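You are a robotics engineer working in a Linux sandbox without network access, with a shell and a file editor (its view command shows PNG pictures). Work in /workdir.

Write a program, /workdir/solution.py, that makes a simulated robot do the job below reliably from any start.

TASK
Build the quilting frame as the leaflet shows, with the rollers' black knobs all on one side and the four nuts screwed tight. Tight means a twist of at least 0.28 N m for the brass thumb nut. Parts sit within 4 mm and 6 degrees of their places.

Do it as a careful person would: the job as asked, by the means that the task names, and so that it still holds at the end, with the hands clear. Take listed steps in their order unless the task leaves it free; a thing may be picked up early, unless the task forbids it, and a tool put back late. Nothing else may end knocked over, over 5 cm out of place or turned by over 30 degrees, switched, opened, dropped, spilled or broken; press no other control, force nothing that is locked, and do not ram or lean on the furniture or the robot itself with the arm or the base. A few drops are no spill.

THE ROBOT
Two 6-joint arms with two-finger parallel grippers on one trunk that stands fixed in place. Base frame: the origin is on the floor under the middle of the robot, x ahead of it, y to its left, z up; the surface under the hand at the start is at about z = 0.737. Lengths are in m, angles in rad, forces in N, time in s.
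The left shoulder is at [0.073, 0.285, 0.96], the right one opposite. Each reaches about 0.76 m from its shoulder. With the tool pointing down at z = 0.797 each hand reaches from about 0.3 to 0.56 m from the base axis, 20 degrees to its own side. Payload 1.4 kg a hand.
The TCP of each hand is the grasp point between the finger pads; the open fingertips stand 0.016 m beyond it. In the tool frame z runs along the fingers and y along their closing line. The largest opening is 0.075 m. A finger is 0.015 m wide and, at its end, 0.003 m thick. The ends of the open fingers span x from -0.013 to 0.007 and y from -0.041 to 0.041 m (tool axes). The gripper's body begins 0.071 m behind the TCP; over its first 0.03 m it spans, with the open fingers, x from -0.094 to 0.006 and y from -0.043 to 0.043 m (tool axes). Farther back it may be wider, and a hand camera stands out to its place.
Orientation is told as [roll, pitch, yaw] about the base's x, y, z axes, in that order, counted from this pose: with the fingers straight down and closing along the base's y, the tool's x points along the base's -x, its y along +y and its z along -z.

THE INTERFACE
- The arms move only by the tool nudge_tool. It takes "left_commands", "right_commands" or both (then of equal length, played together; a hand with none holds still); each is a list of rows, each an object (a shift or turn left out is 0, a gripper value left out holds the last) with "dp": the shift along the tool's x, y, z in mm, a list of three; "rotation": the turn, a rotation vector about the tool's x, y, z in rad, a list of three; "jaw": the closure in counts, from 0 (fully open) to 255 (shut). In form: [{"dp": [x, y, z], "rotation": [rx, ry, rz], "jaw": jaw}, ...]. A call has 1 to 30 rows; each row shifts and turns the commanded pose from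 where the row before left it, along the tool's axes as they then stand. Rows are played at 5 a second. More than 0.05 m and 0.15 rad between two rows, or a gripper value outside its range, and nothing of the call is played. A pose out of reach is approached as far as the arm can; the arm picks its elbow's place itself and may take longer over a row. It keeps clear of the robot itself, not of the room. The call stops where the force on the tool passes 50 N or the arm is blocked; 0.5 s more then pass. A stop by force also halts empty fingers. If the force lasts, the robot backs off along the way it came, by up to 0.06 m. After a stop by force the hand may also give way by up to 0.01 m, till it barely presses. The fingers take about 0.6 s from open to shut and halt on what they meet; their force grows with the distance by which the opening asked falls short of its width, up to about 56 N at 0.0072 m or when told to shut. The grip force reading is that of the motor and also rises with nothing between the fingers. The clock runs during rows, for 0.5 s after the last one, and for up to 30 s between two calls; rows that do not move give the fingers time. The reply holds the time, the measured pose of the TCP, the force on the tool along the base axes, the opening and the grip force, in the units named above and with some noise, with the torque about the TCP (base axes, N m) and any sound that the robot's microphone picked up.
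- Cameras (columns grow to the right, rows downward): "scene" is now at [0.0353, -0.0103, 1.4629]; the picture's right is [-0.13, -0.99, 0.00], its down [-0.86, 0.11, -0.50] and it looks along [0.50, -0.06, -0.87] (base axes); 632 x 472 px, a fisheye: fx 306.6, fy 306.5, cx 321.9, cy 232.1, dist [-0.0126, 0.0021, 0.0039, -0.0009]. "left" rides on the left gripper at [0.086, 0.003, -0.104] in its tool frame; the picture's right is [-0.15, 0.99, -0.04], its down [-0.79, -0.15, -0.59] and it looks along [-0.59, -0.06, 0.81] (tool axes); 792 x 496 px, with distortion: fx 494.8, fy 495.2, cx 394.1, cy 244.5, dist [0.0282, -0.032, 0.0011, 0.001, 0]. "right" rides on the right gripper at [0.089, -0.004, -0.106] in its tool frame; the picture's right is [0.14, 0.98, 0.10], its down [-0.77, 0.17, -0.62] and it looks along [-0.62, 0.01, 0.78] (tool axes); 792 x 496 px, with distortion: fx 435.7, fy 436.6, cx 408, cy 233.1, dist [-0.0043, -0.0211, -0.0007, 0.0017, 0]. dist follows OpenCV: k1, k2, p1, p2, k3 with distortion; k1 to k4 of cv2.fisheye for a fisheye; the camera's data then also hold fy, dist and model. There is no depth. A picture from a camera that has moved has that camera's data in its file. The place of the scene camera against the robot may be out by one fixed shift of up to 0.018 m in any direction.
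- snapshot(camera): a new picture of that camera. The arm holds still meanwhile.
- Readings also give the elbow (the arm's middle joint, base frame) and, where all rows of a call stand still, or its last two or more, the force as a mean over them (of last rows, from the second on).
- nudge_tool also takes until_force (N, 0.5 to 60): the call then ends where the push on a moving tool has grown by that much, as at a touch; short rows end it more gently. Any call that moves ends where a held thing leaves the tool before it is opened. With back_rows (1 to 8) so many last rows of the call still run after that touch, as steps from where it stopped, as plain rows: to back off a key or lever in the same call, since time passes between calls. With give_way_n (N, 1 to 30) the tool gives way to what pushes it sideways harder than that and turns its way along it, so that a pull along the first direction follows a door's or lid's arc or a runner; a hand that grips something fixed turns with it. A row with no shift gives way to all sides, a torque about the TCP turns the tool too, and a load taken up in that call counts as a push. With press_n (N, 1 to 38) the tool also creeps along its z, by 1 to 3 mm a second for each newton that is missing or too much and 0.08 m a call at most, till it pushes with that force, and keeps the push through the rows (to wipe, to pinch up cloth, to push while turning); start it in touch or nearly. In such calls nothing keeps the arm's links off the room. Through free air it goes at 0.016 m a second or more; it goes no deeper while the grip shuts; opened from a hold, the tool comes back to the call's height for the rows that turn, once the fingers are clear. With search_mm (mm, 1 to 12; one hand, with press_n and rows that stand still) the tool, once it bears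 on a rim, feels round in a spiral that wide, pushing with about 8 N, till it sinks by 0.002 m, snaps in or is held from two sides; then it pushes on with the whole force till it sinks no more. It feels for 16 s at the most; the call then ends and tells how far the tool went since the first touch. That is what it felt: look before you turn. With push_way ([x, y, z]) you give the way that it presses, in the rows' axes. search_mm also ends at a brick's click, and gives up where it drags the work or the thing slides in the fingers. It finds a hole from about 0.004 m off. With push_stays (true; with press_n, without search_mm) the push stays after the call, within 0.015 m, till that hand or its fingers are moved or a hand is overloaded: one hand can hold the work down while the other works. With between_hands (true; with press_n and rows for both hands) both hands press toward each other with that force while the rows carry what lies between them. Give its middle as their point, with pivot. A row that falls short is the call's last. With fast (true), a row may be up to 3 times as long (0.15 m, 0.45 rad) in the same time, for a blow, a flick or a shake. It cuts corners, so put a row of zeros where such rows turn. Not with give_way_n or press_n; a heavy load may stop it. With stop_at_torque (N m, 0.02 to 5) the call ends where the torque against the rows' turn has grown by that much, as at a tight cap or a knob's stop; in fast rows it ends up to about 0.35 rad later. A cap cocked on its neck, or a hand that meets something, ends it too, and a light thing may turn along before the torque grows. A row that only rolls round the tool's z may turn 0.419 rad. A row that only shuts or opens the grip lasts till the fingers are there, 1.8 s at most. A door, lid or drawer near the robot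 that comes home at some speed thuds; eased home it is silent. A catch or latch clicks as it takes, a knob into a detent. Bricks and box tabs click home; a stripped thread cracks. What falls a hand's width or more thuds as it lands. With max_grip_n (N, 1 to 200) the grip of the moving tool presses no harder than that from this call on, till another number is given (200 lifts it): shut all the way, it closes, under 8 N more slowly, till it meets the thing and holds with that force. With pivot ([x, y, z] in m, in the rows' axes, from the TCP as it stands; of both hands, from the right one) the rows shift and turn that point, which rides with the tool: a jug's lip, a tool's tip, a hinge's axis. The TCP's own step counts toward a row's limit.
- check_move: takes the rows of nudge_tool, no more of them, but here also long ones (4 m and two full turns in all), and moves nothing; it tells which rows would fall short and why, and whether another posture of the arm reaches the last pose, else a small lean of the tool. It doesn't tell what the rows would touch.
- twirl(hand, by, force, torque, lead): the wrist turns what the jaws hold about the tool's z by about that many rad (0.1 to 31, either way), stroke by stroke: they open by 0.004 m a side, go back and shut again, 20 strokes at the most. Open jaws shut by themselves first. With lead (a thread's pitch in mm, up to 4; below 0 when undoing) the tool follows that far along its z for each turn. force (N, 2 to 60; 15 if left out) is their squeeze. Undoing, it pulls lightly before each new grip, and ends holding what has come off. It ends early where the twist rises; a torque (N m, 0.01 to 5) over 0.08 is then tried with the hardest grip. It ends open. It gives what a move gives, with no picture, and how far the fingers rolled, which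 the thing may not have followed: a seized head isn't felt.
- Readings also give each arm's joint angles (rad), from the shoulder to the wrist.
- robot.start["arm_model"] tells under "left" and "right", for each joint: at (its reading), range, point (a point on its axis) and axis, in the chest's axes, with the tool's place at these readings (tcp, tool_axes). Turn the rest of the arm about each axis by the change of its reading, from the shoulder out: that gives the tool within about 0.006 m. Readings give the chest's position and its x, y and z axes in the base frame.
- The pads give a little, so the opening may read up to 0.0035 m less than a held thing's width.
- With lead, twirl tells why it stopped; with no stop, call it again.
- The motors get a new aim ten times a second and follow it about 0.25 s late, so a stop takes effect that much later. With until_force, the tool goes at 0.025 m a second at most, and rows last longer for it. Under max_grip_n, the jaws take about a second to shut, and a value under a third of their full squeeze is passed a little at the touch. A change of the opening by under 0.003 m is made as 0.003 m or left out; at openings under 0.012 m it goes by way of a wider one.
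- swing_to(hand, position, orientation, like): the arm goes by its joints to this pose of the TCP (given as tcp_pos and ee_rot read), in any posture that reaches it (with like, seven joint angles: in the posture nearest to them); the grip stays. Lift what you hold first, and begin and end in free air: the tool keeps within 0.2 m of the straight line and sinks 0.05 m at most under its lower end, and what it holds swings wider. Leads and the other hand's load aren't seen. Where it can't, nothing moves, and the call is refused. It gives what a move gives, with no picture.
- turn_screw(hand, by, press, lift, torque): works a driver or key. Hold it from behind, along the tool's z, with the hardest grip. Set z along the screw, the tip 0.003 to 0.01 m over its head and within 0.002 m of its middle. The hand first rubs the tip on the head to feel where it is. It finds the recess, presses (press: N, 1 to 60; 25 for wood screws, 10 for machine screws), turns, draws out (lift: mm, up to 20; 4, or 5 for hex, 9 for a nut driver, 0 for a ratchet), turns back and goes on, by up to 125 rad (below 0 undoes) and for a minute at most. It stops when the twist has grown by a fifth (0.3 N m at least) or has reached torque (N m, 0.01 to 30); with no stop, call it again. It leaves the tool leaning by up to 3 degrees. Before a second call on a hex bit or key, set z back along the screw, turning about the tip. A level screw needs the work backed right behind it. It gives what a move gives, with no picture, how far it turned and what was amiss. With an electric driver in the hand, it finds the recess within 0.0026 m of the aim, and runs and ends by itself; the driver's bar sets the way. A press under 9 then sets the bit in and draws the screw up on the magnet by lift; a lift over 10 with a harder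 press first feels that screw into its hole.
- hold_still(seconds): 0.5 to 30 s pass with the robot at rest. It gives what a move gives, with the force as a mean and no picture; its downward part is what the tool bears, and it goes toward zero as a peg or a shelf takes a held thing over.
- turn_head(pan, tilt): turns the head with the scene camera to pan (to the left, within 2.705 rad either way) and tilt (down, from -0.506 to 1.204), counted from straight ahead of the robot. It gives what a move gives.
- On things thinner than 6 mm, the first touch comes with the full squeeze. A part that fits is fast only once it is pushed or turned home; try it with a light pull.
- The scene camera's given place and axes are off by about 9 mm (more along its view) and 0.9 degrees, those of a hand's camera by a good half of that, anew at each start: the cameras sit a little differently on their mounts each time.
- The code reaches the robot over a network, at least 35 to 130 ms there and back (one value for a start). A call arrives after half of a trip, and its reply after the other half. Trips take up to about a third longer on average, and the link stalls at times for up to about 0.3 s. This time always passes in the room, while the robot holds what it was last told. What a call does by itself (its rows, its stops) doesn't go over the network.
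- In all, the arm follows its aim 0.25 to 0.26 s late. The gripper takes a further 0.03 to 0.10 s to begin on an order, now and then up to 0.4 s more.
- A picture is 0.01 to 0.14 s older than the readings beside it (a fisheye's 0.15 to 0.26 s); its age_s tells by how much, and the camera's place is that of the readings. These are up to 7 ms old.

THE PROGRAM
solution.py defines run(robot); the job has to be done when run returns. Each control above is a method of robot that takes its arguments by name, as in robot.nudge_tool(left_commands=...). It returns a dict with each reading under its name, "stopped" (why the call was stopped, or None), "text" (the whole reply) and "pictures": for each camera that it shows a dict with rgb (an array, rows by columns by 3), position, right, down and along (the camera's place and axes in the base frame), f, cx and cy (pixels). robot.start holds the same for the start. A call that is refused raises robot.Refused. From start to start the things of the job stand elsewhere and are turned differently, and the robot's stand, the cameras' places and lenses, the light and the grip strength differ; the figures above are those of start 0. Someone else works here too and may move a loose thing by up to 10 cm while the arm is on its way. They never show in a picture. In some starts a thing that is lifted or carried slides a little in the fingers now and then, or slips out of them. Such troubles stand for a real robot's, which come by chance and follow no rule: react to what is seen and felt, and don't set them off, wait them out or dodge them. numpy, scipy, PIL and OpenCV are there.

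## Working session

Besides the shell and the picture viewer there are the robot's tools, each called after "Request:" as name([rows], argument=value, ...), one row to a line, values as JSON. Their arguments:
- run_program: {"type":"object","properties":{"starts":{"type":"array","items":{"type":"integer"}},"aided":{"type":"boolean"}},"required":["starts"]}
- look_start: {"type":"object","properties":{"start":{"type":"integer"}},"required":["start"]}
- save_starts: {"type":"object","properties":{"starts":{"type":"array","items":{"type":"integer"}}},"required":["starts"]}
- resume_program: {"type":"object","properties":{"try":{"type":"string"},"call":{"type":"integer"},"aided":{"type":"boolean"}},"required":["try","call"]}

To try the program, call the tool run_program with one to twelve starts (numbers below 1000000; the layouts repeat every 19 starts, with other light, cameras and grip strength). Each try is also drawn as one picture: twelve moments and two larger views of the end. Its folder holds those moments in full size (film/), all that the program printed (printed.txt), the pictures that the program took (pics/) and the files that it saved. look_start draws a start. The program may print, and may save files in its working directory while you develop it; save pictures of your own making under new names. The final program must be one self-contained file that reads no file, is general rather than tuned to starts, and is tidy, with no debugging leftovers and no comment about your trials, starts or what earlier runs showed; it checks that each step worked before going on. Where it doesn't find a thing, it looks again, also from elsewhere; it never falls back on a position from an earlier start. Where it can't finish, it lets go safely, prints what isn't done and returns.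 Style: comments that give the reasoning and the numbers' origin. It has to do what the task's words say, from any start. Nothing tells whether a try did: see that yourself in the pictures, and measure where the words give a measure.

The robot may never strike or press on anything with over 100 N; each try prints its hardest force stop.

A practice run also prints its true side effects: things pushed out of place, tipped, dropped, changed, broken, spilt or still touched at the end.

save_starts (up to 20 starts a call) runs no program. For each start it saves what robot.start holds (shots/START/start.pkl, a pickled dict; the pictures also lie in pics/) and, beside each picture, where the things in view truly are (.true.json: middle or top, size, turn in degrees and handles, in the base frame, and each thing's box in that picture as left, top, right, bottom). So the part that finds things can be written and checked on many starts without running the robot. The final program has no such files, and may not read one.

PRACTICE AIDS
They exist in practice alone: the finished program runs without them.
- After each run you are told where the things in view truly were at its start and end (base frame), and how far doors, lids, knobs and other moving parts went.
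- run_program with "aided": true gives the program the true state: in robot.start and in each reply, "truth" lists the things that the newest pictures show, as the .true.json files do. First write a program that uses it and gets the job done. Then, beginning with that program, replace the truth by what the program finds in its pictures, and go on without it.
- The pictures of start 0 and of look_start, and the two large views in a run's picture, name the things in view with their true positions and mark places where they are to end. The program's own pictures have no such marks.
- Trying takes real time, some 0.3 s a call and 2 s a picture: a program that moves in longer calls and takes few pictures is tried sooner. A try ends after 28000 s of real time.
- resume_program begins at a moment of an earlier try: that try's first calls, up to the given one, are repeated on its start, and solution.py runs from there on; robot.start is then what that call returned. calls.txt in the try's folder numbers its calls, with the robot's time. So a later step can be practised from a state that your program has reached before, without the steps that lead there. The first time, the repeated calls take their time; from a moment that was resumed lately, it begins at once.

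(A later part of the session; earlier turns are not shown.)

View /workdir/pics/a.png

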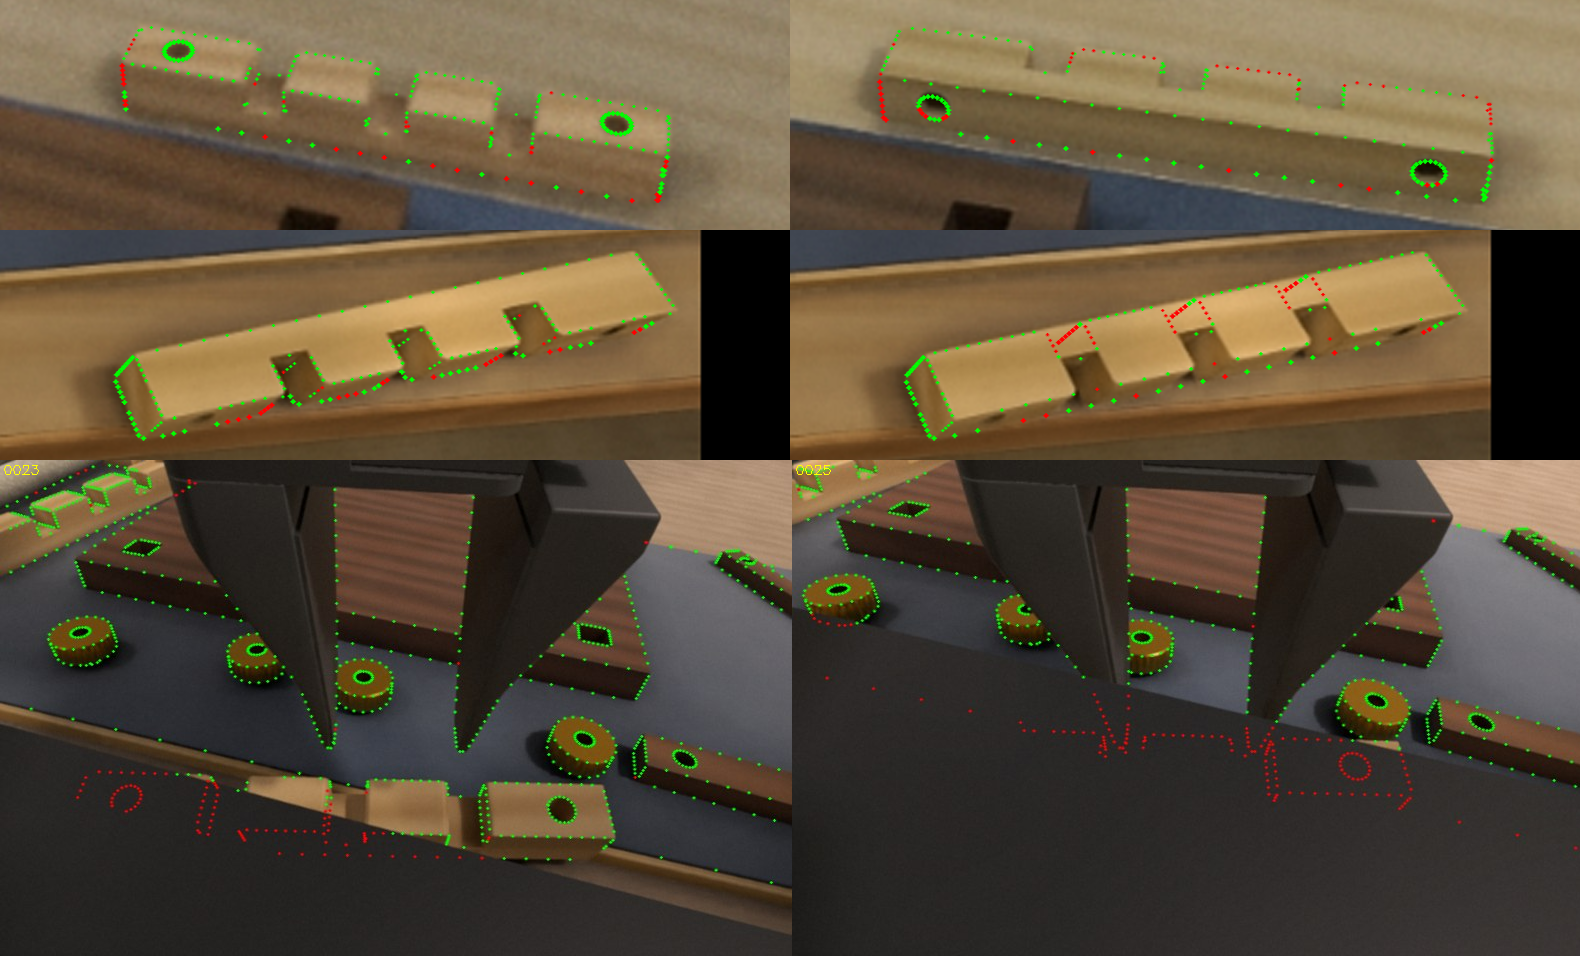

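```bash
cd /workdir && wc -l src/*.py && cat src/a_geom.py src/b_pic.py
```

```text
   302 src/a_geom.py
   169 src/b_pic.py
   317 src/c_arm.py
   316 src/d_world.py
   207 src/e_find.py
   440 src/f_plan.py
   636 src/g_job.py
  2387 total
"""Builds the table frame for mini quilts: legs, rails, rollers, keeper bars, thumb nuts.

The arms' readings are centimetres and degrees off, while the parts fit with about a millimetre
of play.  So every picture is matched against a model of the kit, and one Kalman filter keeps
the parts' poses together with the errors of the arms and cameras.  The last millimetre of each
fit is found by touch, and each step is checked in a picture before the next begins.
"""
import contextlib
import itertools
import operator

import cv2
import numpy as np
from scipy.ndimage import gaussian_filter1d
from scipy.spatial import ConvexHull
from scipy.spatial.transform import Rotation

# ------------------------------------------------------------------------------------------
# Poses
# ------------------------------------------------------------------------------------------
MM = 0.001
DEG = np.pi / 180
EX, EY, EZ = np.eye(3)
DOWN = np.diag([-1.0, 1.0, -1.0])  # the tool's axes at roll = pitch = yaw = 0
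norm = np.linalg.norm
by_cost = operator.itemgetter(0)   # options are tuples that begin with their cost


def unit(v):
    return np.asarray(v, float) / (norm(v) + 1e-12)


def turn(vector):
    """Rotation matrix of a rotation vector."""
    return cv2.Rodrigues(np.array(vector, float))[0]


def turn_of(R):
    """Rotation vector of a rotation matrix."""
    return Rotation.from_matrix(R[:3, :3]).as_rotvec()


def pose(R=None, p=None):
    M = np.eye(4)
    if R is not None:
        M[:3, :3] = R
    if p is not None:
        M[:3, 3] = p
    return M


def inverse(M):
    return pose(M[:3, :3].T, -M[:3, :3].T @ M[:3, 3])


def apply(M, points):
    return np.asarray(points) @ M[:3, :3].T + M[:3, 3]


def shifted(M, d):
    return pose(M[:3, :3], M[:3, 3] + d)


def turned(M, vector, about):
    """M turned about a point, both given in M's parent frame."""
    R = turn(vector)
    return pose(R, about - R @ about) @ M


def nudged(M, twist):
    """M shifted by twist[:3] and turned by twist[3:] about its own origin."""
    return pose(turn(twist[3:]) @ M[:3, :3], M[:3, 3] + twist[:3])


def difference(A, B):
    """The twist that nudges B into A."""
    return np.r_[A[:3, 3] - B[:3, 3], turn_of(A[:3, :3] @ B[:3, :3].T)]


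def flat(p, yaw=0.0):
    return pose(turn(EZ * yaw), p)


def yaw_of(M):
    return np.arctan2(M[1, 0], M[0, 0])


def tool_pose(p, yaw=0.0, tilt=0.0, lean=0.0):
    """Tool pose: tilt swings the fingers away from the camera's side, lean along the jaws."""
    return pose(turn(EZ * yaw) @ turn(-EY * tilt) @ turn(EX * lean) @ DOWN, p)


def lever(r, R=np.eye(3)):
    """6 x 6 map from a twist in the axes R to the twist of a point r away, in base axes."""
    M = np.zeros((6, 6))
    M[:3, :3] = M[3:, 3:] = R
    M[:3, 3:] = np.array([[0, r[2], -r[1]], [-r[2], 0, r[0]], [r[1], -r[0], 0]]) @ R
    return M


# ------------------------------------------------------------------------------------------
# Shapes
# ------------------------------------------------------------------------------------------
MAT, TABLE, DARK, LIGHT, BRASS, STEEL, CLOTH, BLACK, HOLE, FINGER, UNKNOWN = range(11)
# Warmth log(R/B) and lightness log(G) of each material's upper face, counted from the blue
# mat.  Only their steps across an edge are used, which colour cast and exposure don't change.
TONES = np.array([[0, 0], [.55, .8], [.6, .1], [.67, .65], [1.15, .55], [.22, .8], [.34, .65],
                  [.27, -.35], [.72, -1.0], [.28, -.45], [0, 0]])
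SIDE_SHADE = 0.6  # how much lower the lightness of an upright face is
# log(R/G), log(G/B) and log(G), again counted from the mat: medians over many pictures.
COLOURS = {MAT: (0, 0, 0), DARK: (.38, .35, 0), LIGHT: (.31, .47, .5), BRASS: (.33, .8, .2),
           CLOTH: (.14, .23, .75), FINGER: (.15, .2, -.5)}

# The kit in mm, measured from pictures, at its largest size; the filter finds each kit's scale.
BASE_SIZE, BASE_X = (200, 316, 20), 35
SOCKET_X, SOCKET_Y, SOCKET = 75, 132, 16.8
LEG_SIDE, LEG_BODY, TENON, STUD = 24, 70, 16, 47.7
BAR_LENGTH, BAR_WIDTH, RAIL_HEIGHT, KEEPER_HEIGHT = 184, 20, 24, 12
NOTCH_PITCH, NOTCH_WIDTH, NOTCH_DEPTH = 42, 13.3, 12.4
ROLLER_BODY, ROLLER_DIAMETER, AXLE, KNOB = 242, 24.1, 11.8, 28
NUT_DIAMETER, NUT_HEIGHT, NUT_HEAD = 27, 14, 9.5
NUT_ENTRY, PITCH = 3, 1.25  # how far a nut slips over its stud before the M8 thread takes
BOARD_SIZE, ROUNDING = (320, 860, 10), .8
RACK_Y, RACK_PITCH, RACK_HEIGHT = -395.5, 70, 20
CRADLE_X, CRADLE_Y, CRADLE_PITCH, CRADLE_AXIS = -4.7, 335.5, 60, 18


class Solid:
    """A convex piece of a body, with sample points along its edges."""

    def __init__(self, corners, material, points, tangents, axis=None):
        planes = ConvexHull(corners).equations
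        self.planes = planes[np.unique(planes.round(6), axis=0, return_index=True)[1]]
        self.corners, self.material = corners, material
        self.points, self.tangents = points, tangents
        self.axis = axis  # of a cylinder
        self.middle = (corners.max(0) + corners.min(0)) / 2
        self.half = (corners.max(0) - corners.min(0)) / 2

    def insets(self, eye):
        """How far from the samples the edges show, as those of wooden blocks are rounded off."""
        if self.axis is not None or self.material not in (DARK, LIGHT):
            return 0 * self.points
        outward = np.sign(self.points - self.middle) * (abs(self.tangents) < .5)
        grazing = np.cross(self.tangents, self.points - eye) * outward
        grazing /= norm(grazing, axis=1, keepdims=True) + 1e-12
        outline = abs(grazing.sum(1, keepdims=True)) > 1
        return ROUNDING * MM * outward * (np.where(outline, abs(grazing), np.sqrt(.5)) - 1)


def fractions(length):
    """Where to sample an edge; short edges get denser samples, as they fix a part lengthwise."""
    n = int(np.clip(1.6 * np.sqrt(length / MM), 2, 40))
    return np.arange(1, n + 1)[:, None] / (n + 1)


def block(corners, material):
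    """A solid with a box's eight corners (mm), listed like binary numbers."""
    corners = np.array(corners, float) * MM
    points, tangents = [], []
    for i, bit in itertools.product(range(8), (1, 2, 4)):
        if not i & bit:
            along = corners[i + bit] - corners[i]
            points.append(corners[i] + fractions(norm(along)) * along)
            tangents.append(np.tile(unit(along), (len(points[-1]), 1)))
    return Solid(corners, material, np.vstack(points), np.vstack(tangents))


def box(middle, size, material):
    signs = np.array(list(itertools.product((-.5, .5), repeat=3)))
    return block(np.add(middle, signs * size), material)


def rod(middle, axis, length, diameter, material):
    E, angles = np.eye(3), np.arange(20) * np.pi / 10
    radial = np.outer(np.cos(angles), E[axis - 2]) + np.outer(np.sin(angles), E[axis - 1])
    rims = np.vstack([middle + radial * diameter / 2 + E[axis] * length * k for k in (-.5, .5)])
    tangents = np.tile(np.cross(E[axis], radial), (2, 1))
    return Solid(rims * MM, material, rims * MM, tangents, axis)


def teeth(length, pitch, gap):
    """Middle and length of the four teeth that three notches leave of a bar."""
    ends = [-length / 2, *(k * pitch + s * gap for k in (-1, 0, 1) for s in (-.5, .5)), length / 2]
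    return [((a + b) / 2, b - a) for a, b in zip(ends[::2], ends[1::2])]


def bores(height):
    """Holes are drawn as dark plugs that stand a hair proud."""
    return [rod([x, 0, 0], 2, height + .02, 9.6, HOLE) for x in (-SOCKET_X, SOCKET_X)]


def kit_shapes():
    """Origins: board and base on their top, a leg at its shoulder, the others in the middle."""
    length, width, thick = BOARD_SIZE
    board = [box([0, 0, -thick / 2 - .1], [length, width, thick - .2], UNKNOWN),
             box([0, 0, -.5], [length - 6, width - 6, 1], MAT),
             box([0, 0, -.6], [length, width, 1], TABLE),
             box([0, RACK_Y, RACK_HEIGHT / 2], [260, 36, RACK_HEIGHT], LIGHT)]
    for x in (CRADLE_X - SOCKET_Y, CRADLE_X + SOCKET_Y):
        board.append(box([x, CRADLE_Y, 6], [12, 164, 12], LIGHT))
        board += [box([x, CRADLE_Y + y, 18], [12, size, 12], LIGHT)
                  for y, size in teeth(164, CRADLE_PITCH, 13)]
    base = [box([0, 0, -BASE_SIZE[2] / 2], BASE_SIZE, DARK)]
    base += [box([i * SOCKET_X, j * SOCKET_Y, -1], [SOCKET, SOCKET, 2.02], HOLE)
             for i in (-1, 1) for j in (-1, 1)]
    leg = [box([0, 0, LEG_BODY / 2], [LEG_SIDE, LEG_SIDE, LEG_BODY], LIGHT),
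           box([0, 0, -TENON / 2], [TENON] * 3, LIGHT),
           rod([0, 0, LEG_BODY + STUD / 2], 2, STUD, 7.2, STEEL)]
    rail = [box([0, 0, -NOTCH_DEPTH / 2], [BAR_LENGTH, BAR_WIDTH, RAIL_HEIGHT - NOTCH_DEPTH], LIGHT)]
    rail += [box([x, 0, (RAIL_HEIGHT - NOTCH_DEPTH) / 2], [size, BAR_WIDTH, NOTCH_DEPTH], LIGHT)
             for x, size in teeth(BAR_LENGTH, NOTCH_PITCH, NOTCH_WIDTH)]
    keeper = [box([0, 0, 0], [BAR_LENGTH, BAR_WIDTH, KEEPER_HEIGHT], DARK)]
    roller = [rod([0, 0, 0], 0, 220, ROLLER_DIAMETER, CLOTH), rod([0, 0, 0], 0, ROLLER_BODY, 22.5, LIGHT),
              rod([-1, 0, 0], 0, 290, AXLE, LIGHT), rod([149.5, 0, 0], 0, 12, KNOB, BLACK)]
    nut = [rod([0, 0, (NUT_HEIGHT - NUT_HEAD) / 2], 2, NUT_HEAD, NUT_DIAMETER, BRASS),
           rod([0, 0, -NUT_HEAD / 2], 2, NUT_HEIGHT - NUT_HEAD, 16, BRASS),
           rod([0, 0, 0], 2, NUT_HEIGHT + .02, 8.4, HOLE)]
    return dict(board=board, base=base, leg=leg, rail=rail + bores(RAIL_HEIGHT),
                keeper=keeper + bores(KEEPER_HEIGHT), roller=roller, nut=nut)


SHAPES = kit_shapes()

# A finger's sections in the tool frame (mm), measured from its outline in the hand pictures:
# z, the heel's x, how far the heel lies behind the pad's plane, and the thickness.  The edge
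# toward the camera is straight, at FINGER_FRONT.
FINGER_SECTIONS = [(16, -3, 0, 2.6), (-10.6, -28.8, .7, 7.4), (-45, -61, 3, 22.5), (-54, -94, 3, 24.5)]
FINGER_FRONT, FINGER_TIP = 7, 16
PADS = np.array([2.5, 0, 12]) * MM  # the middle of the pads' ends


def finger_shapes(opening):
    solids, half = [], opening / MM / 2
    for side in (-1, 1):
        for i, pair in enumerate(zip(FINGER_SECTIONS, FINGER_SECTIONS[1:])):
            corners = [[x, side * (half + y), z] for z, heel, recess, thick in pair
                       for x, inner in ((heel, recess), (FINGER_FRONT, 0)) for y in (inner, thick)]
            solids.append(block(corners, FINGER if i < 2 else UNKNOWN))
    return solids + [box([-43, 0, -88], [102, 2 * half + 56, 50], UNKNOWN)]


class Body:
    """A rigid thing.  Its pose is kept relative to what carries it: board, base or hand."""

    def __init__(self, kind, slot=None, solids=None):
        self.kind, self.slot = kind, slot
        self.solids = SHAPES[kind] if solids is None else solids
        corners = np.vstack([s.corners for s in self.solids])
        self.bounds = (corners.max(0) + corners.min(0)) / 2, np.ptp(corners, axis=0) / 2
        self.parent, self.relative = None, None  # None while its place is unknown
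        self.pose, self.scale = np.eye(4), 1.0   # in the base frame; kept by World.refresh
        self.match, self.seen = 0.0, 0.0         # edges found in the last picture: share, number

    def samples(self, eye, finest):
        """Edge points, with cylinders' outlines, their tangents, insets and solids' numbers.
        Holes that span less than the angle finest are left out."""
        eye, pieces = apply(inverse(self.pose), eye) / self.scale, []
        for i, solid in enumerate(self.solids):
            if solid.material == HOLE and 2 * solid.half[0] < finest * norm(eye - solid.middle):
                continue
            pieces.append((solid.points, solid.tangents, solid.insets(eye), [i] * len(solid.points)))
            if solid.axis is not None:
                axis, radius = np.eye(3)[solid.axis], solid.half[solid.axis - 1]
                length = 2 * solid.half[solid.axis]
                toward = (eye - solid.middle) * (1 - axis)
                sine = min(radius / (norm(toward) + 1e-9), .99)
                across = np.cross(axis, unit(toward)) * np.sqrt(1 - sine ** 2)
                line = solid.middle + (fractions(length) - .5) * length * axis
                pieces += [(line + radius * (unit(toward) * sine + side * across), 0 * line + axis,
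                            0 * line, [i] * len(line)) for side in (-1, 1)]
        points, tangents, insets, owner = (np.concatenate(column) for column in zip(*pieces))
        R = self.pose[:3, :3]
        return apply(self.pose, points * self.scale), tangents @ R.T, insets @ R.T, owner


DECK = Body('robot', solids=[box([0, 0, 822], [330, 880, 56], UNKNOWN)])  # the plate under the arms


def cast(bodies, eye, rays):
    """First hit of each ray: depth, owner (100 * body + solid), material and normal."""
    n, rays = len(rays), np.asarray(rays)
    depth, owner = np.full(n, 9.0), np.full(n, -1)
    material, normal = np.full(n, TABLE), np.tile(EZ, (n, 1))
    for b, body in enumerate(bodies):
        start = apply(inverse(body.pose), eye) / body.scale
        ways = rays @ body.pose[:3, :3] / body.scale + 1e-12
        corners = np.vstack([s.corners for s in body.solids])
        t0, t1 = (corners.min(0) - start) / ways, (corners.max(0) - start) / ways
        near = np.flatnonzero(np.minimum(t0, t1).max(1) <= np.maximum(t0, t1).min(1))
        for i, solid in enumerate(body.solids if len(near) else ()):
            slope = ways[near] @ solid.planes[:, :3].T + 1e-15
            t = -(solid.planes[:, :3] @ start + solid.planes[:, 3]) / slope
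            entries = np.where(slope < 0, t, -9)
            entry = entries.max(1)
            hit = (entry <= np.where(slope > 0, t, 9).min(1)) & (entry > 0) & (entry < depth[near])
            k = near[hit]
            depth[k], owner[k], material[k] = entry[hit], 100 * b + i, solid.material
            normal[k] = solid.planes[entries[hit].argmax(1), :3] @ body.pose[:3, :3].T
    return depth, owner, material, normal


# ------------------------------------------------------------------------------------------
# Pictures
# ------------------------------------------------------------------------------------------
NEAR = .25
TONE_WEIGHT = np.array([1.0, 0.3])  # lightness counts less than warmth, as shadows change it


def tones_of(rgb):
    logs = np.log(rgb + 8)
    return np.stack([logs[..., 0] - logs[..., 2], logs[..., 1]], -1)


def lookup(image, pixels):
    return cv2.remap(image, pixels.astype(np.float32), None, cv2.INTER_LINEAR,
                     borderMode=cv2.BORDER_REPLICATE)


class Picture:
    def __init__(self, data, arm=None):
        axes = np.array([data['right'], data['down'], data['along']]).T
        self.read = pose(Rotation.from_matrix(axes).as_matrix(), data['position'])
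        self.pose, self.arm = self.read, arm
        self.focal = np.array([data['f'], data.get('fy', data['f'])])
        self.centre = np.array([data['cx'], data['cy']])
        self.fisheye = data.get('model') == 'fisheye'
        self.dist = np.array(data.get('dist', np.zeros(5)), float)
        self.rgb = np.asarray(data['rgb'], np.float32)
        self.tones = tones_of(self.rgb)
        self.size = np.array(self.rgb.shape[1::-1])
        self.blurs = {}

    def blurred(self, sigma):
        if sigma not in self.blurs:
            self.blurs[sigma] = cv2.GaussianBlur(self.tones, (0, 0), sigma)
        return self.blurs[sigma]

    def project(self, points):
        P = (np.asarray(points) - self.pose[:3, 3]) @ self.pose[:3, :3]
        z, k = np.maximum(P[..., 2], 1e-3), self.dist
        x, y = P[..., 0] / z, P[..., 1] / z
        if self.fisheye:
            r = np.hypot(x, y) + 1e-9
            t = np.arctan(r) ** 2
            gain = np.sqrt(t) * (1 + t * (k[0] + t * (k[1] + t * (k[2] + t * k[3])))) / r
            u, v = x * gain, y * gain
        else:
            t = np.minimum(x * x + y * y, 1.6)  # the polynomial folds back outside the picture
            gain = 1 + t * (k[0] + t * (k[1] + t * k[4]))
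            u = x * gain + 2 * k[2] * x * y + k[3] * (t + 2 * x * x)
            v = y * gain + 2 * k[3] * x * y + k[2] * (t + 2 * y * y)
        return np.stack([u, v], -1) * self.focal + self.centre

    def rays(self, pixels):
        """Directions through pixels, scaled to a depth of 1."""
        K = np.array([[self.focal[0], 0, self.centre[0]], [0, self.focal[1], self.centre[1]], EZ])
        undistort = cv2.fisheye.undistortPoints if self.fisheye else cv2.undistortPoints
        xy = undistort(np.array(pixels, float).reshape(-1, 1, 2), K, self.dist).reshape(-1, 2)
        return np.c_[xy, np.ones(len(xy))] @ self.pose[:3, :3].T

    def colours(self, pixels):
        """In the terms of COLOURS."""
        r, g, b = np.moveaxis(np.log(lookup(cv2.blur(self.rgb, (1, 1) if self.fisheye else (3, 3)), pixels) + 4), -1, 0)
        return np.stack([r - g, g - b, g], -1)

    def inside(self, pixels, margin=5):
        return ((pixels > margin) & (pixels < self.size - 1 - margin)).all(-1)


class Edges:
    """The edge points of some bodies that a picture should show, and the tone step at each."""

    def __init__(self, picture, bodies, wanted):
        eye = picture.pose[:3, 3]
        samples = [b.samples(eye, 5 / picture.focal[0]) for b in wanted]
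        points, tangents, insets, owner = (np.concatenate(column) for column in zip(*samples))
        owner += np.repeat([100 * bodies.index(b) for b in wanted], [len(s[0]) for s in samples])
        pixels = picture.project(points)
        along = picture.project(points + 1e-4 * tangents) - pixels
        depth = (points - eye) @ picture.pose[:3, 2]
        length = norm(along, axis=1) + 1e-12
        normals = np.c_[-along[:, 1], along[:, 0]] / length[:, None]
        k = np.flatnonzero((depth > .03) & picture.inside(pixels)
                           & (length * depth / picture.focal[0] > .25e-4))
        self.step, self.unlike = np.zeros((0, 2)), np.zeros(0, bool)
        if len(k):
            # Two rays on each side tell what meets there, and that no second edge is so near
            # that the two would blur into one.
            near, far = (.6, 1.8) if picture.fisheye else (1, 3.2)
            probes = np.vstack([pixels[k] + d * normals[k] for d in (-far, -near, near, far)])
            hit, who, material, normal = (a.reshape(4, len(k), *a.shape[1:])
                                          for a in cast(bodies, eye, picture.rays(probes)))
            same = material[:3] == material[1:]
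            alike = same & (((normal[:3] * normal[1:]).sum(2) > .6) | (material[:3] == FINGER))
            # Close by, a side that is seen nearly edge on does not spoil the outline beside it.
            alike |= same & ~same[1] & (depth[k] < NEAR)
            good = (((who[1:3] == owner[k]) & (abs(hit[1:3] - depth[k]) < .008)).any(0)
                    & (hit[1:3] > depth[k] - .008).all(0) & (material != UNKNOWN).all(0)
                    & alike[0] & ~alike[1] & alike[2])
            tone = TONES[material]
            tone[..., 1] += SIDE_SHADE * (normal[..., 2].clip(0) - 1) * (material < HOLE)
            self.step, self.unlike = (tone[3] - tone[0])[good], (material[0] != material[3])[good]
            k = k[good]
        self.points, self.normals = (points + insets)[k], normals[k]
        self.pixels = picture.project(self.points)
        self.body = owner[k] // 100
        # How surely each should show; a crease within one material is often lit alike on both sides.
        self.strength = np.clip((self.step ** 2) @ TONE_WEIGHT / .15, .15, np.where(self.unlike, 1, .3))
        self.slope = np.stack([(picture.project(self.points + 1e-5 * e) - self.pixels) / 1e-5
                               for e in np.eye(3)], -1)  # pixels per metre

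    def candidates(self, picture, reach):
        """The four likeliest picture edges along each normal: offsets (px) and weights."""
        s = np.arange(-reach - 3, reach + 3.01, .5)
        along = np.c_[self.normals[:, 1], -self.normals[:, 0]][:, None]
        line = self.pixels[:, None] + s[:, None] * self.normals[:, None]
        profile = sum(lookup(picture.rgb, line + d * along) for d in (-1.5, -.5, .5, 1.5)) / 4
        slope = 2 * norm(gaussian_filter1d(profile, 1.8, axis=1, order=1), axis=2)
        smooth = gaussian_filter1d(profile, 1.5, axis=1)
        before, here, after = slope[:, 4:-6], slope[:, 5:-5], slope[:, 6:-4]
        peak = (here > before) & (here >= after)
        offset = s[5:-5] + peak * .25 * (before - after) / np.minimum(before - 2 * here + after, -1e-6)
        contrast = np.clip((here / (smooth[:, 5:-5].mean(2) + 30) - .025) / .1, 0, 1)
        # Where two clearly different materials meet, the step must also go the right way,
        # unless glare has bleached one of them.
        tones = tones_of(smooth)
        size = (self.step ** 2) @ TONE_WEIGHT
        agree = ((tones[:, 10:] - tones[:, :-10]) * (self.step * TONE_WEIGHT)[:, None]).sum(2)
        agree = np.clip(1.8 * agree / np.maximum(size, 1e-3)[:, None], 0, 1)
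        trust = (np.clip(size / .25, 0, 1) * self.unlike * (smooth.max((1, 2)) < 240))[:, None]
        weight = peak * contrast * (1 - trust + trust * agree)
        best = np.argsort(-weight, axis=1)[:, :4]
        return np.take_along_axis(offset, best, 1), np.take_along_axis(weight, best, 1)

    def search(self, picture, motion, rng, signed, tries=500):
        """Cross-entropy search for the unit-normal state change that fits best, from coarse
        to fine; motion gives each point's pixel shift for each state.  Unless signed, any step
        counts, as the hand's shadow can turn the expected one round."""
        k = rng.permutation(len(motion))[:260]
        pixels, normals, step = self.pixels[k], self.normals[k], self.step[k]
        U, S, V = np.linalg.svd(motion[k].reshape(2 * len(k), -1), full_matrices=False)
        n = int(np.clip((S / np.sqrt(len(k)) > .5).sum(), 2, 8))
        shifts = (U[:, :n] * S[:n]).T
        want = step * TONE_WEIGHT / np.maximum((step ** 2) @ TONE_WEIGHT, .15)[:, None]
        mean, spread = np.zeros(n), 1.5 * np.eye(n)
        widest = min(S[0] / np.sqrt(len(k)), 4 if picture.fisheye else 10 if signed else 5)
        sizes = [s for s in (10, 7, 5, 3.5, 2.5, 1.8, 1.3) if s <= max(widest, 2.5)]
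        for size in sizes[:1] + sizes:
            trial = rng.multivariate_normal(mean, spread, tries)
            trial[0] = mean
            at = pixels + (trial @ shifts).reshape(tries, -1, 2)
            image = picture.blurred(.6 * size)
            found = lookup(image, at + size * normals) - lookup(image, at - size * normals)
            if signed:
                score = np.clip((found * want).sum(2), -.3, .8)
            else:
                score = np.minimum(abs(found) @ np.float32([3, 2]), .8)
            score = score.mean(1) - .002 * (trial ** 2).sum(1)
            best = trial[np.argsort(-score)[:24]]
            mean, spread = best.mean(0), .75 * np.cov(best.T) + .25 * spread
        return mean @ V[:n]


def nearest_edges(offsets, weights, expected, sigma):
    """Soft choice among candidates: the offset, and the belief that it is the edge at all."""
    p = weights * np.exp(-.5 * ((offsets - expected[:, None]) / np.reshape(sigma, (-1, 1))) ** 2)
    total = p.sum(1)
    return (p * offsets).sum(1) / (total + 1e-12), total / (total + .12)
```

```bash
cd /workdir && cat src/c_arm.py
```

```text
# ------------------------------------------------------------------------------------------
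# Arms
# ------------------------------------------------------------------------------------------
class Trouble(Exception):
    """A step did not work out; the caller looks again and tries anew."""


class NoWay(Trouble):
    """An arm cannot get to a pose; it has not moved."""


JOINTS = [0, 1, 3, 4, 5, 6]  # the readings list seven angles, of which the third is fixed
# Measured on these arms, shoulder to wrist.  A joint slides only while its aim leads it, by a
# sum of four terms (rad): a fixed one and one for the way it moves, then the change of both
# per N m by which gravity's torque exceeds the usual.  Each arm learns its own as it goes.
LEADS = 1e-3 * np.array([[0, -3, 0, 0, 0, 0], [7, 26, 18, 23, 18, 17], [0, -.5, 0, -4, 0, 0], [0, 1, 1, 0, 0, 0]])
LEADS_SPREAD = 1e-3 * np.array([[2, 5, 5, 5, 3, 3], [2, 4, 4, 4, 3, 3], [0, 1, 1, 8, 8, 0], [0, 1.5, 1.5, 5, 0, 0]])
USUAL_TORQUE = np.array([0, 9, 5.4, .7, 0, 0])
STIFFNESS = np.array([80, 80, 80, 12, 12, 12])       # of the servos, N m / rad
JITTER = np.array([.45, .45, .45, 2, 2, 2]) * 1e-3   # each new aim of the tool is off by this much
BACKLASH = 2.5e-3
# Prior spread of what separates an arm's readings from the truth: its mount (shift, turn),
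# the joints' zero points, their sag per N m of gravity and their backlash, the fingers' place
# on the wrist, a remainder that holds only for the present posture, and the camera's place on
# the hand (shift, turn).
ARM_ERRORS = 1e-3 * np.array([4, 4, 3, 10, 12, 8] + [12, 15, 20, 25, 25, 15] + [0, 2, 4, 10, 10, 5]
                             + [1.2] * 6 + [1, .5, 1] + [.8, .8, .9, 2.5, 2.5, 2.5] + [4, 4, 6, 6, 6, 6])
REMAINDER, CAMERA = slice(27, 33), slice(33, 39)
USUAL_BACKLASH = np.array([2.7, 1.5, .8, 2, 2.6, 2.2]) * 1e-3


class Link:
    """The robot, with its newest readings."""

    def __init__(self, robot):
        self.robot, self.reading = robot, robot.start

    def call(self, name, **arguments):
        try:
            reply = getattr(self.robot, name)(**arguments)
        except self.robot.Refused as refusal:
            raise Trouble(f'{name} was refused: {refusal}') from None
        if 'left_tcp_pos' in reply:
            self.reading = reply
        return reply


class Arm:
    """Kinematics, the errors of the readings, and motion that makes up for joint friction."""

    def __init__(self, link, name, slot):
        self.link, self.name, self.slot = link, name, slot
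        self.side = 1 if name == 'left' else -1
        start = link.reading
        model = start['arm_model'][name]
        chest = pose(np.array(start['chest axes']).T, start['chest position'])
        self.zero = np.array(model['at'])[JOINTS]
        self.limits = np.array(model['range'])[JOINTS]
        self.points = apply(chest, model['point'])[JOINTS]
        self.axes = np.array([unit(chest[:3, :3] @ model['axis'][j]) for j in JOINTS])
        home = chest @ pose(np.array(model['tool_axes']).T, model['tcp'])
        self.home = pose(Rotation.from_matrix(home[:3, :3]).as_matrix(), home[:3, 3])
        self.measure_links()
        self.camera = inverse(self.home) @ Picture(start['pictures'][name]).read
        self.errors = np.zeros(len(ARM_ERRORS))
        self.q = self.zero.copy()       # joint angles as read
        self.aim = self.home.copy()     # the commanded pose, which the rows move
        self.aim_q = self.zero.copy()
        self.aim_known = True
        self.play = np.zeros(6)         # the side of its backlash at which each joint rests
        self.leads, self.leads_P = LEADS.ravel(), np.diag(LEADS_SPREAD.ravel() ** 2)
        self.pose = self.home.copy()    # the fingers' true pose; kept by World.refresh
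        self.fingers = Body('fingers', solids=finger_shapes(self.opening))
        self.fingers.parent, self.fingers.relative = self, np.eye(4)
        self.held, self.calibrated = None, False

    # --- kinematics
    def chain(self, q):
        """Tool pose, and each joint's point and axis."""
        R, p, points, axes = np.eye(3), np.zeros(3), [], []
        for point, axis, angle in zip(self.points, self.axes, q - self.zero):
            points.append(R @ point + p)
            axes.append(R @ axis)
            R = R @ turn(axis * angle)
            p = points[-1] - R @ point
        return pose(R, p) @ self.home, np.array(points), np.array(axes)

    def jacobian(self, q, point=(0, 0, 0)):
        """Twist of a point of the tool for each joint."""
        tool, points, axes = self.chain(q)
        return np.vstack([np.cross(axes, apply(tool, point) - points).T, axes.T])

    def measure_links(self):
        """Link lengths, from the posture with the upper arm upright and the tool hanging."""
        tool, P, A = self.chain(np.array([0, 0, 1, 1, 1, 0]) * np.pi / 2)
        self.wrist = apply(inverse(tool), [P[5, 0], P[5, 1], P[4, 2]])
        self.foot, self.shoulder = P[0, :2], (P[1, 0] - P[0, 0], P[1, 2])
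        self.lengths = (P[2, 2] - P[1, 2], norm(P[3] - P[2]), P[3, 2] - P[4, 2])
        self.crook = np.arctan2(P[3, 2] - P[2, 2], P[3, 0] - P[2, 0])
        self.signs = np.sign([A[0, 2], A[4, 0], A[5, 2]])

    def solve(self, M):
        """Joint angles that read as the pose M, in closed form: joints 2 to 4 are parallel and
        the wrist's centre lies in their plane.  None if the arm is too short."""
        upper, fore, drop = self.lengths
        centre = apply(M, self.wrist)
        out = centre[:2] - self.foot
        heading = np.arctan2(out[1], out[0])
        Q = turn(-EZ * heading) @ M[:3, :3] @ DOWN
        pitch, lean = np.arctan2(Q[0, 2], Q[2, 2]), np.arcsin(np.clip(-Q[1, 2], -1, 1))
        x = np.hypot(*out) + drop * np.sin(pitch) - self.shoulder[0]
        z = centre[2] + drop * np.cos(pitch) - self.shoulder[1]
        cosine = (x * x + z * z - upper ** 2 - fore ** 2) / (2 * upper * fore)
        if abs(cosine) >= 1:
            return None
        bend = np.arccos(cosine)
        q2 = np.arctan2(x, z) - np.arctan2(fore * np.sin(bend), upper + fore * cosine)
        q3 = bend + self.crook
        return np.array([heading * self.signs[0], q2, q3, pitch - q2 - q3 + np.pi,
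                         np.pi / 2 + lean * self.signs[1], np.arctan2(Q[1, 0], Q[1, 1]) * self.signs[2]])

    def room(self, q):
        """Least angle left to a joint's end or to an elbow too straight to steer."""
        if q is None:
            return -1.0
        return min((q - self.limits[:, 0]).min(), (self.limits[:, 1] - q).min(),
                   (q[2] - self.crook - .2) / 2)

    def joint_errors(self, q):
        """For each joint the factors of its three errors: 1, gravity's torque, backlash side."""
        tool, P, A = self.chain(q)
        middles = np.array([(P[1] + P[2]) / 2, (P[2] + P[3]) / 2, (P[3] + P[4]) / 2, P[5],
                            apply(tool, [-.03, 0, -.11])])
        weights = np.array([12, 9, 4.5, 4, 7])  # N, rough: the filter scales them
        torque = np.zeros(6)
        for j in range(1, 6):
            moment = weights[j - 1:] @ (middles[j - 1:] - P[j])
            torque[j] = moment[0] * A[j, 1] - moment[1] * A[j, 0]
        return np.array([np.ones(6), torque, -self.play])

    def true_pose(self, q):
        e = self.errors
        q = q + (self.joint_errors(q) * e[6:24].reshape(3, 6)).sum(0) - USUAL_BACKLASH * self.play
        M = turned(self.chain(q)[0], e[3:6], self.points[0])
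        return nudged(shifted(M, e[:3] + M[:3, :3] @ e[24:27]), e[REMAINDER])

    def error_jacobian(self):
        """Twist of the fingers for each of the arm's errors (the camera's own move nothing)."""
        J = self.jacobian(self.q)
        return np.hstack([lever(self.pose[:3, 3] - self.points[0]),
                          *(J * factor for factor in self.joint_errors(self.q)),
                          lever(np.zeros(3), self.pose[:3, :3])[:, :3], np.eye(6), np.zeros((6, 6))])

    def reach(self, M, margin=.04):
        """Joint readings at which the fingers truly stand at M, or None."""
        asked = M
        for _ in range(2):
            q = self.solve(asked)
            if q is None:
                return None
            asked = nudged(asked, difference(M, self.true_pose(q)))
        q = self.solve(asked)
        return q if self.room(q) > margin else None

    # --- readings
    def value(self, name):
        return np.array(self.link.reading[f'{self.name}_{name}'])

    @property
    def opening(self):
        return float(self.value('grip_width'))

    def read(self, camera=None):
        """Joint angles from all readings together: the listed angles and the tool's turn come
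        in steps of 0.1 degrees, a picture's axes and the positions much finer."""
        listed = self.value('joint angles')[JOINTS]
        if camera is None:
            R = Rotation.from_euler('xyz', self.value('ee_rot')).as_matrix() @ DOWN
            tool, fine = pose(R, self.value('tcp_pos')), 1
        else:
            tool, fine = camera @ inverse(self.camera), 4
        weights = np.array([8, 8, 8, fine, fine, fine])
        J = self.jacobian(listed) * weights[:, None]
        miss = difference(tool, self.chain(listed)[0]) * weights
        q = listed + np.linalg.solve(J.T @ J + np.eye(6), J.T @ miss)
        self.play = np.clip(self.play + (q - self.q) / BACKLASH, -1, 1)
        self.q = q

    # --- motion
    def nudge(self, rows, **options):
        reply = self.link.call('nudge_tool', **{self.name + '_commands': rows}, **options)
        self.read()
        if reply['stopped'] or 'out of reach' in reply['text'] or set(options) - {'max_grip_n'}:
            self.aim_known = False
        return reply

    def anchor(self):
        """After a stop or a pressing call the commanded pose is unknown: set it to where the
        tool stands, which also takes all load off the work."""
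        if not self.aim_known:
            aim = self.chain(self.q)[0]
            angles = Rotation.from_matrix(aim[:3, :3] @ DOWN).as_euler('xyz')
            self.aim, self.aim_q, self.aim_known = aim, self.q.copy(), True
            self.link.call('swing_to', hand=self.name, position=aim[:3, 3].tolist(),
                           orientation=angles.tolist(), like=self.value('joint angles').tolist())
            self.read()

    def rows_to(self, aim_q):
        """Rows that bring the commanded pose to these joint angles, within a row's limits."""
        aim_q = np.clip(aim_q, self.limits[:, 0] + .01, self.limits[:, 1] - .01)
        step = difference(self.chain(aim_q)[0], self.aim)
        count = int(max(norm(step[:3]) / .04, norm(step[3:]) / .14)) + 1
        rows = []
        for q in np.linspace(self.aim_q, aim_q, count + 1)[1:]:
            M = self.chain(q)[0]
            D = inverse(self.aim) @ M
            rows.append({'dp': (D[:3, 3] / MM).tolist(), 'rotation': turn_of(D).tolist()})
            self.aim = M
        self.aim_q = aim_q
        return rows

    def command(self, aims, **options):
        """Play joint aims, then a row at rest for the wrist to finish creeping."""
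        rows = [row for q in aims for row in self.rows_to(q)] + [{'dp': [0, 0, 0]}]
        for i in range(0, len(rows), 30):
            try:
                reply = self.nudge(rows[i:i + 30], **options)
            except Trouble:
                self.aim_known = False
                raise
            if not self.aim_known:
                raise Trouble(f'the {self.name} arm stopped: {reply["stopped"] or "out of reach"}')

    def lead_terms(self, q, way):
        """The matrix that turns self.leads into each joint's lead."""
        load = self.joint_errors(q)[1] - USUAL_TORQUE
        return np.hstack([np.diag(factor) for factor in (np.ones(6), way, load, way * load)])

    def jitter(self):
        """The joints' share of the aim's jitter; ten times the usual with a nearly straight elbow."""
        return np.linalg.inv(self.jacobian(self.q)) * JITTER

    def follow(self, path, force=None):
        """Go through joint readings, each joint's aim leading it enough to overcome friction.
        force: given when the tool is in touch, what it is to exert (base axes)."""
        self.anchor()
        start, way, aims = self.q.copy(), np.zeros(6), []
        turning_point = start.copy()
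        for q in path:
            moves = abs(q - turning_point) > 1e-3
            way = np.where(moves, np.sign(q - turning_point), way)
            turning_point = np.where(moves, q, turning_point)
            push = 0 if force is None else self.jacobian(q)[:3].T @ force / STIFFNESS
            aims.append(q + self.lead_terms(q, way) @ self.leads + push)
        self.command(aims)
        lately = way * (path[-1] - (path[-4] if len(path) > 3 else start))
        self.play = np.where(lately > .012, way, self.play)
        self.leads_P[:6, :6] += np.diag(LEADS_SPREAD[0] ** 2) * np.clip(abs(self.q - start).max() / 2, .01, .25)
        if force is None:
            self.learn(way, lately > (len(path) > 1) * 3 * norm(self.jitter(), axis=1))

    def learn(self, way, slid):
        """A joint that slid right to its stop shows the lead that it needs."""
        H, jitter = self.lead_terms(self.q, way)[slid], self.jitter()[slid]
        surprise = (self.aim_q - self.q)[slid] - H @ self.leads
        S = H @ self.leads_P @ H.T + jitter @ jitter.T + np.eye(len(H)) * 1.5e-3 ** 2
        if slid.any():
            outlier = max(1, surprise @ np.linalg.solve(S, surprise) / (4 * len(H)))
            gain = self.leads_P @ H.T @ np.linalg.inv(S * outlier)
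            self.leads, self.leads_P = self.leads + gain @ surprise, self.leads_P - gain @ H @ self.leads_P

    def line(self, goal, step=.012, start=None):
        """Joint readings along the straight way to a true pose; None where out of reach."""
        start = self.true_pose(self.q) if start is None else start
        twist = difference(goal, start)
        count = int(max(norm(twist[:3]), .2 * norm(twist[3:])) / step) + 1
        path = [self.reach(nudged(start, twist * (i + 1) / count), .015) for i in range(count)]
        return None if any(q is None for q in path) else path

    def move(self, goal, step=.012, force=None):
        path = self.line(goal, step)
        if path is None:
            raise Trouble(f'the {self.name} arm does not reach {goal[:3, 3].round(3)}')
        self.follow(path, force)

    def settle(self, goal, point, within, tries):
        """Correct until a point of the tool lies within so many mm and mrad of the goal, and
        return the miss.  Every joint that moves errs a little, so only those worth it are moved."""
        allowed, offset = np.array(within) * 1e-3, pose(p=point)
        draws = np.random.default_rng(0).normal(size=(2, 100, 6))
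        for attempt in range(tries + 1):
            miss = difference(goal @ offset, self.true_pose(self.q) @ offset) / allowed
            if abs(miss).max() < 1 + attempt / tries / 2 or attempt == tries:
                break
            J, jitter = self.jacobian(self.q, point) / allowed[:, None], self.jitter()
            errors, band = draws[0] @ jitter.T + draws[1] * LEADS_SPREAD[0] / 3, self.leads[6:12]
            options = []
            for chosen in list(itertools.product((0, 1), repeat=6))[1:]:
                A = J * chosen
                step = np.linalg.solve(A.T @ A + np.eye(6) / .06 ** 2, A.T @ miss)
                slack = USUAL_BACKLASH * (np.sign(step) - self.play) * chosen
                lead = step + slack + np.sign(step) * band + errors
                moved = lead - lead.clip(-band - abs(slack), band + abs(slack))
                options.append((((miss - moved @ J.T) ** 2).mean(), [self.q + step + slack]))
            # Near full stretch the jitter does no harm to joints that all slide along with it:
            # fold the arm by a millimetre or two, and come out again.
            fold = 3 * jitter @ unit(jitter[2]) * [0, 1, 1, 1, 0, 0]
            end = self.q + step + USUAL_BACKLASH * (np.sign(np.where(fold, -fold, step)) - self.play)
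            options.append((1.5 * ((errors @ J.T) ** 2).mean(), [end + fold, end]))
            self.follow(min(options, key=by_cost)[1])
        return miss * allowed

    def jaws(self, opening, force=200):
        counts = int(np.clip(round(255 * (1 - opening / .075)), 0, 255))
        self.nudge([{'jaw': counts}], max_grip_n=force)
```

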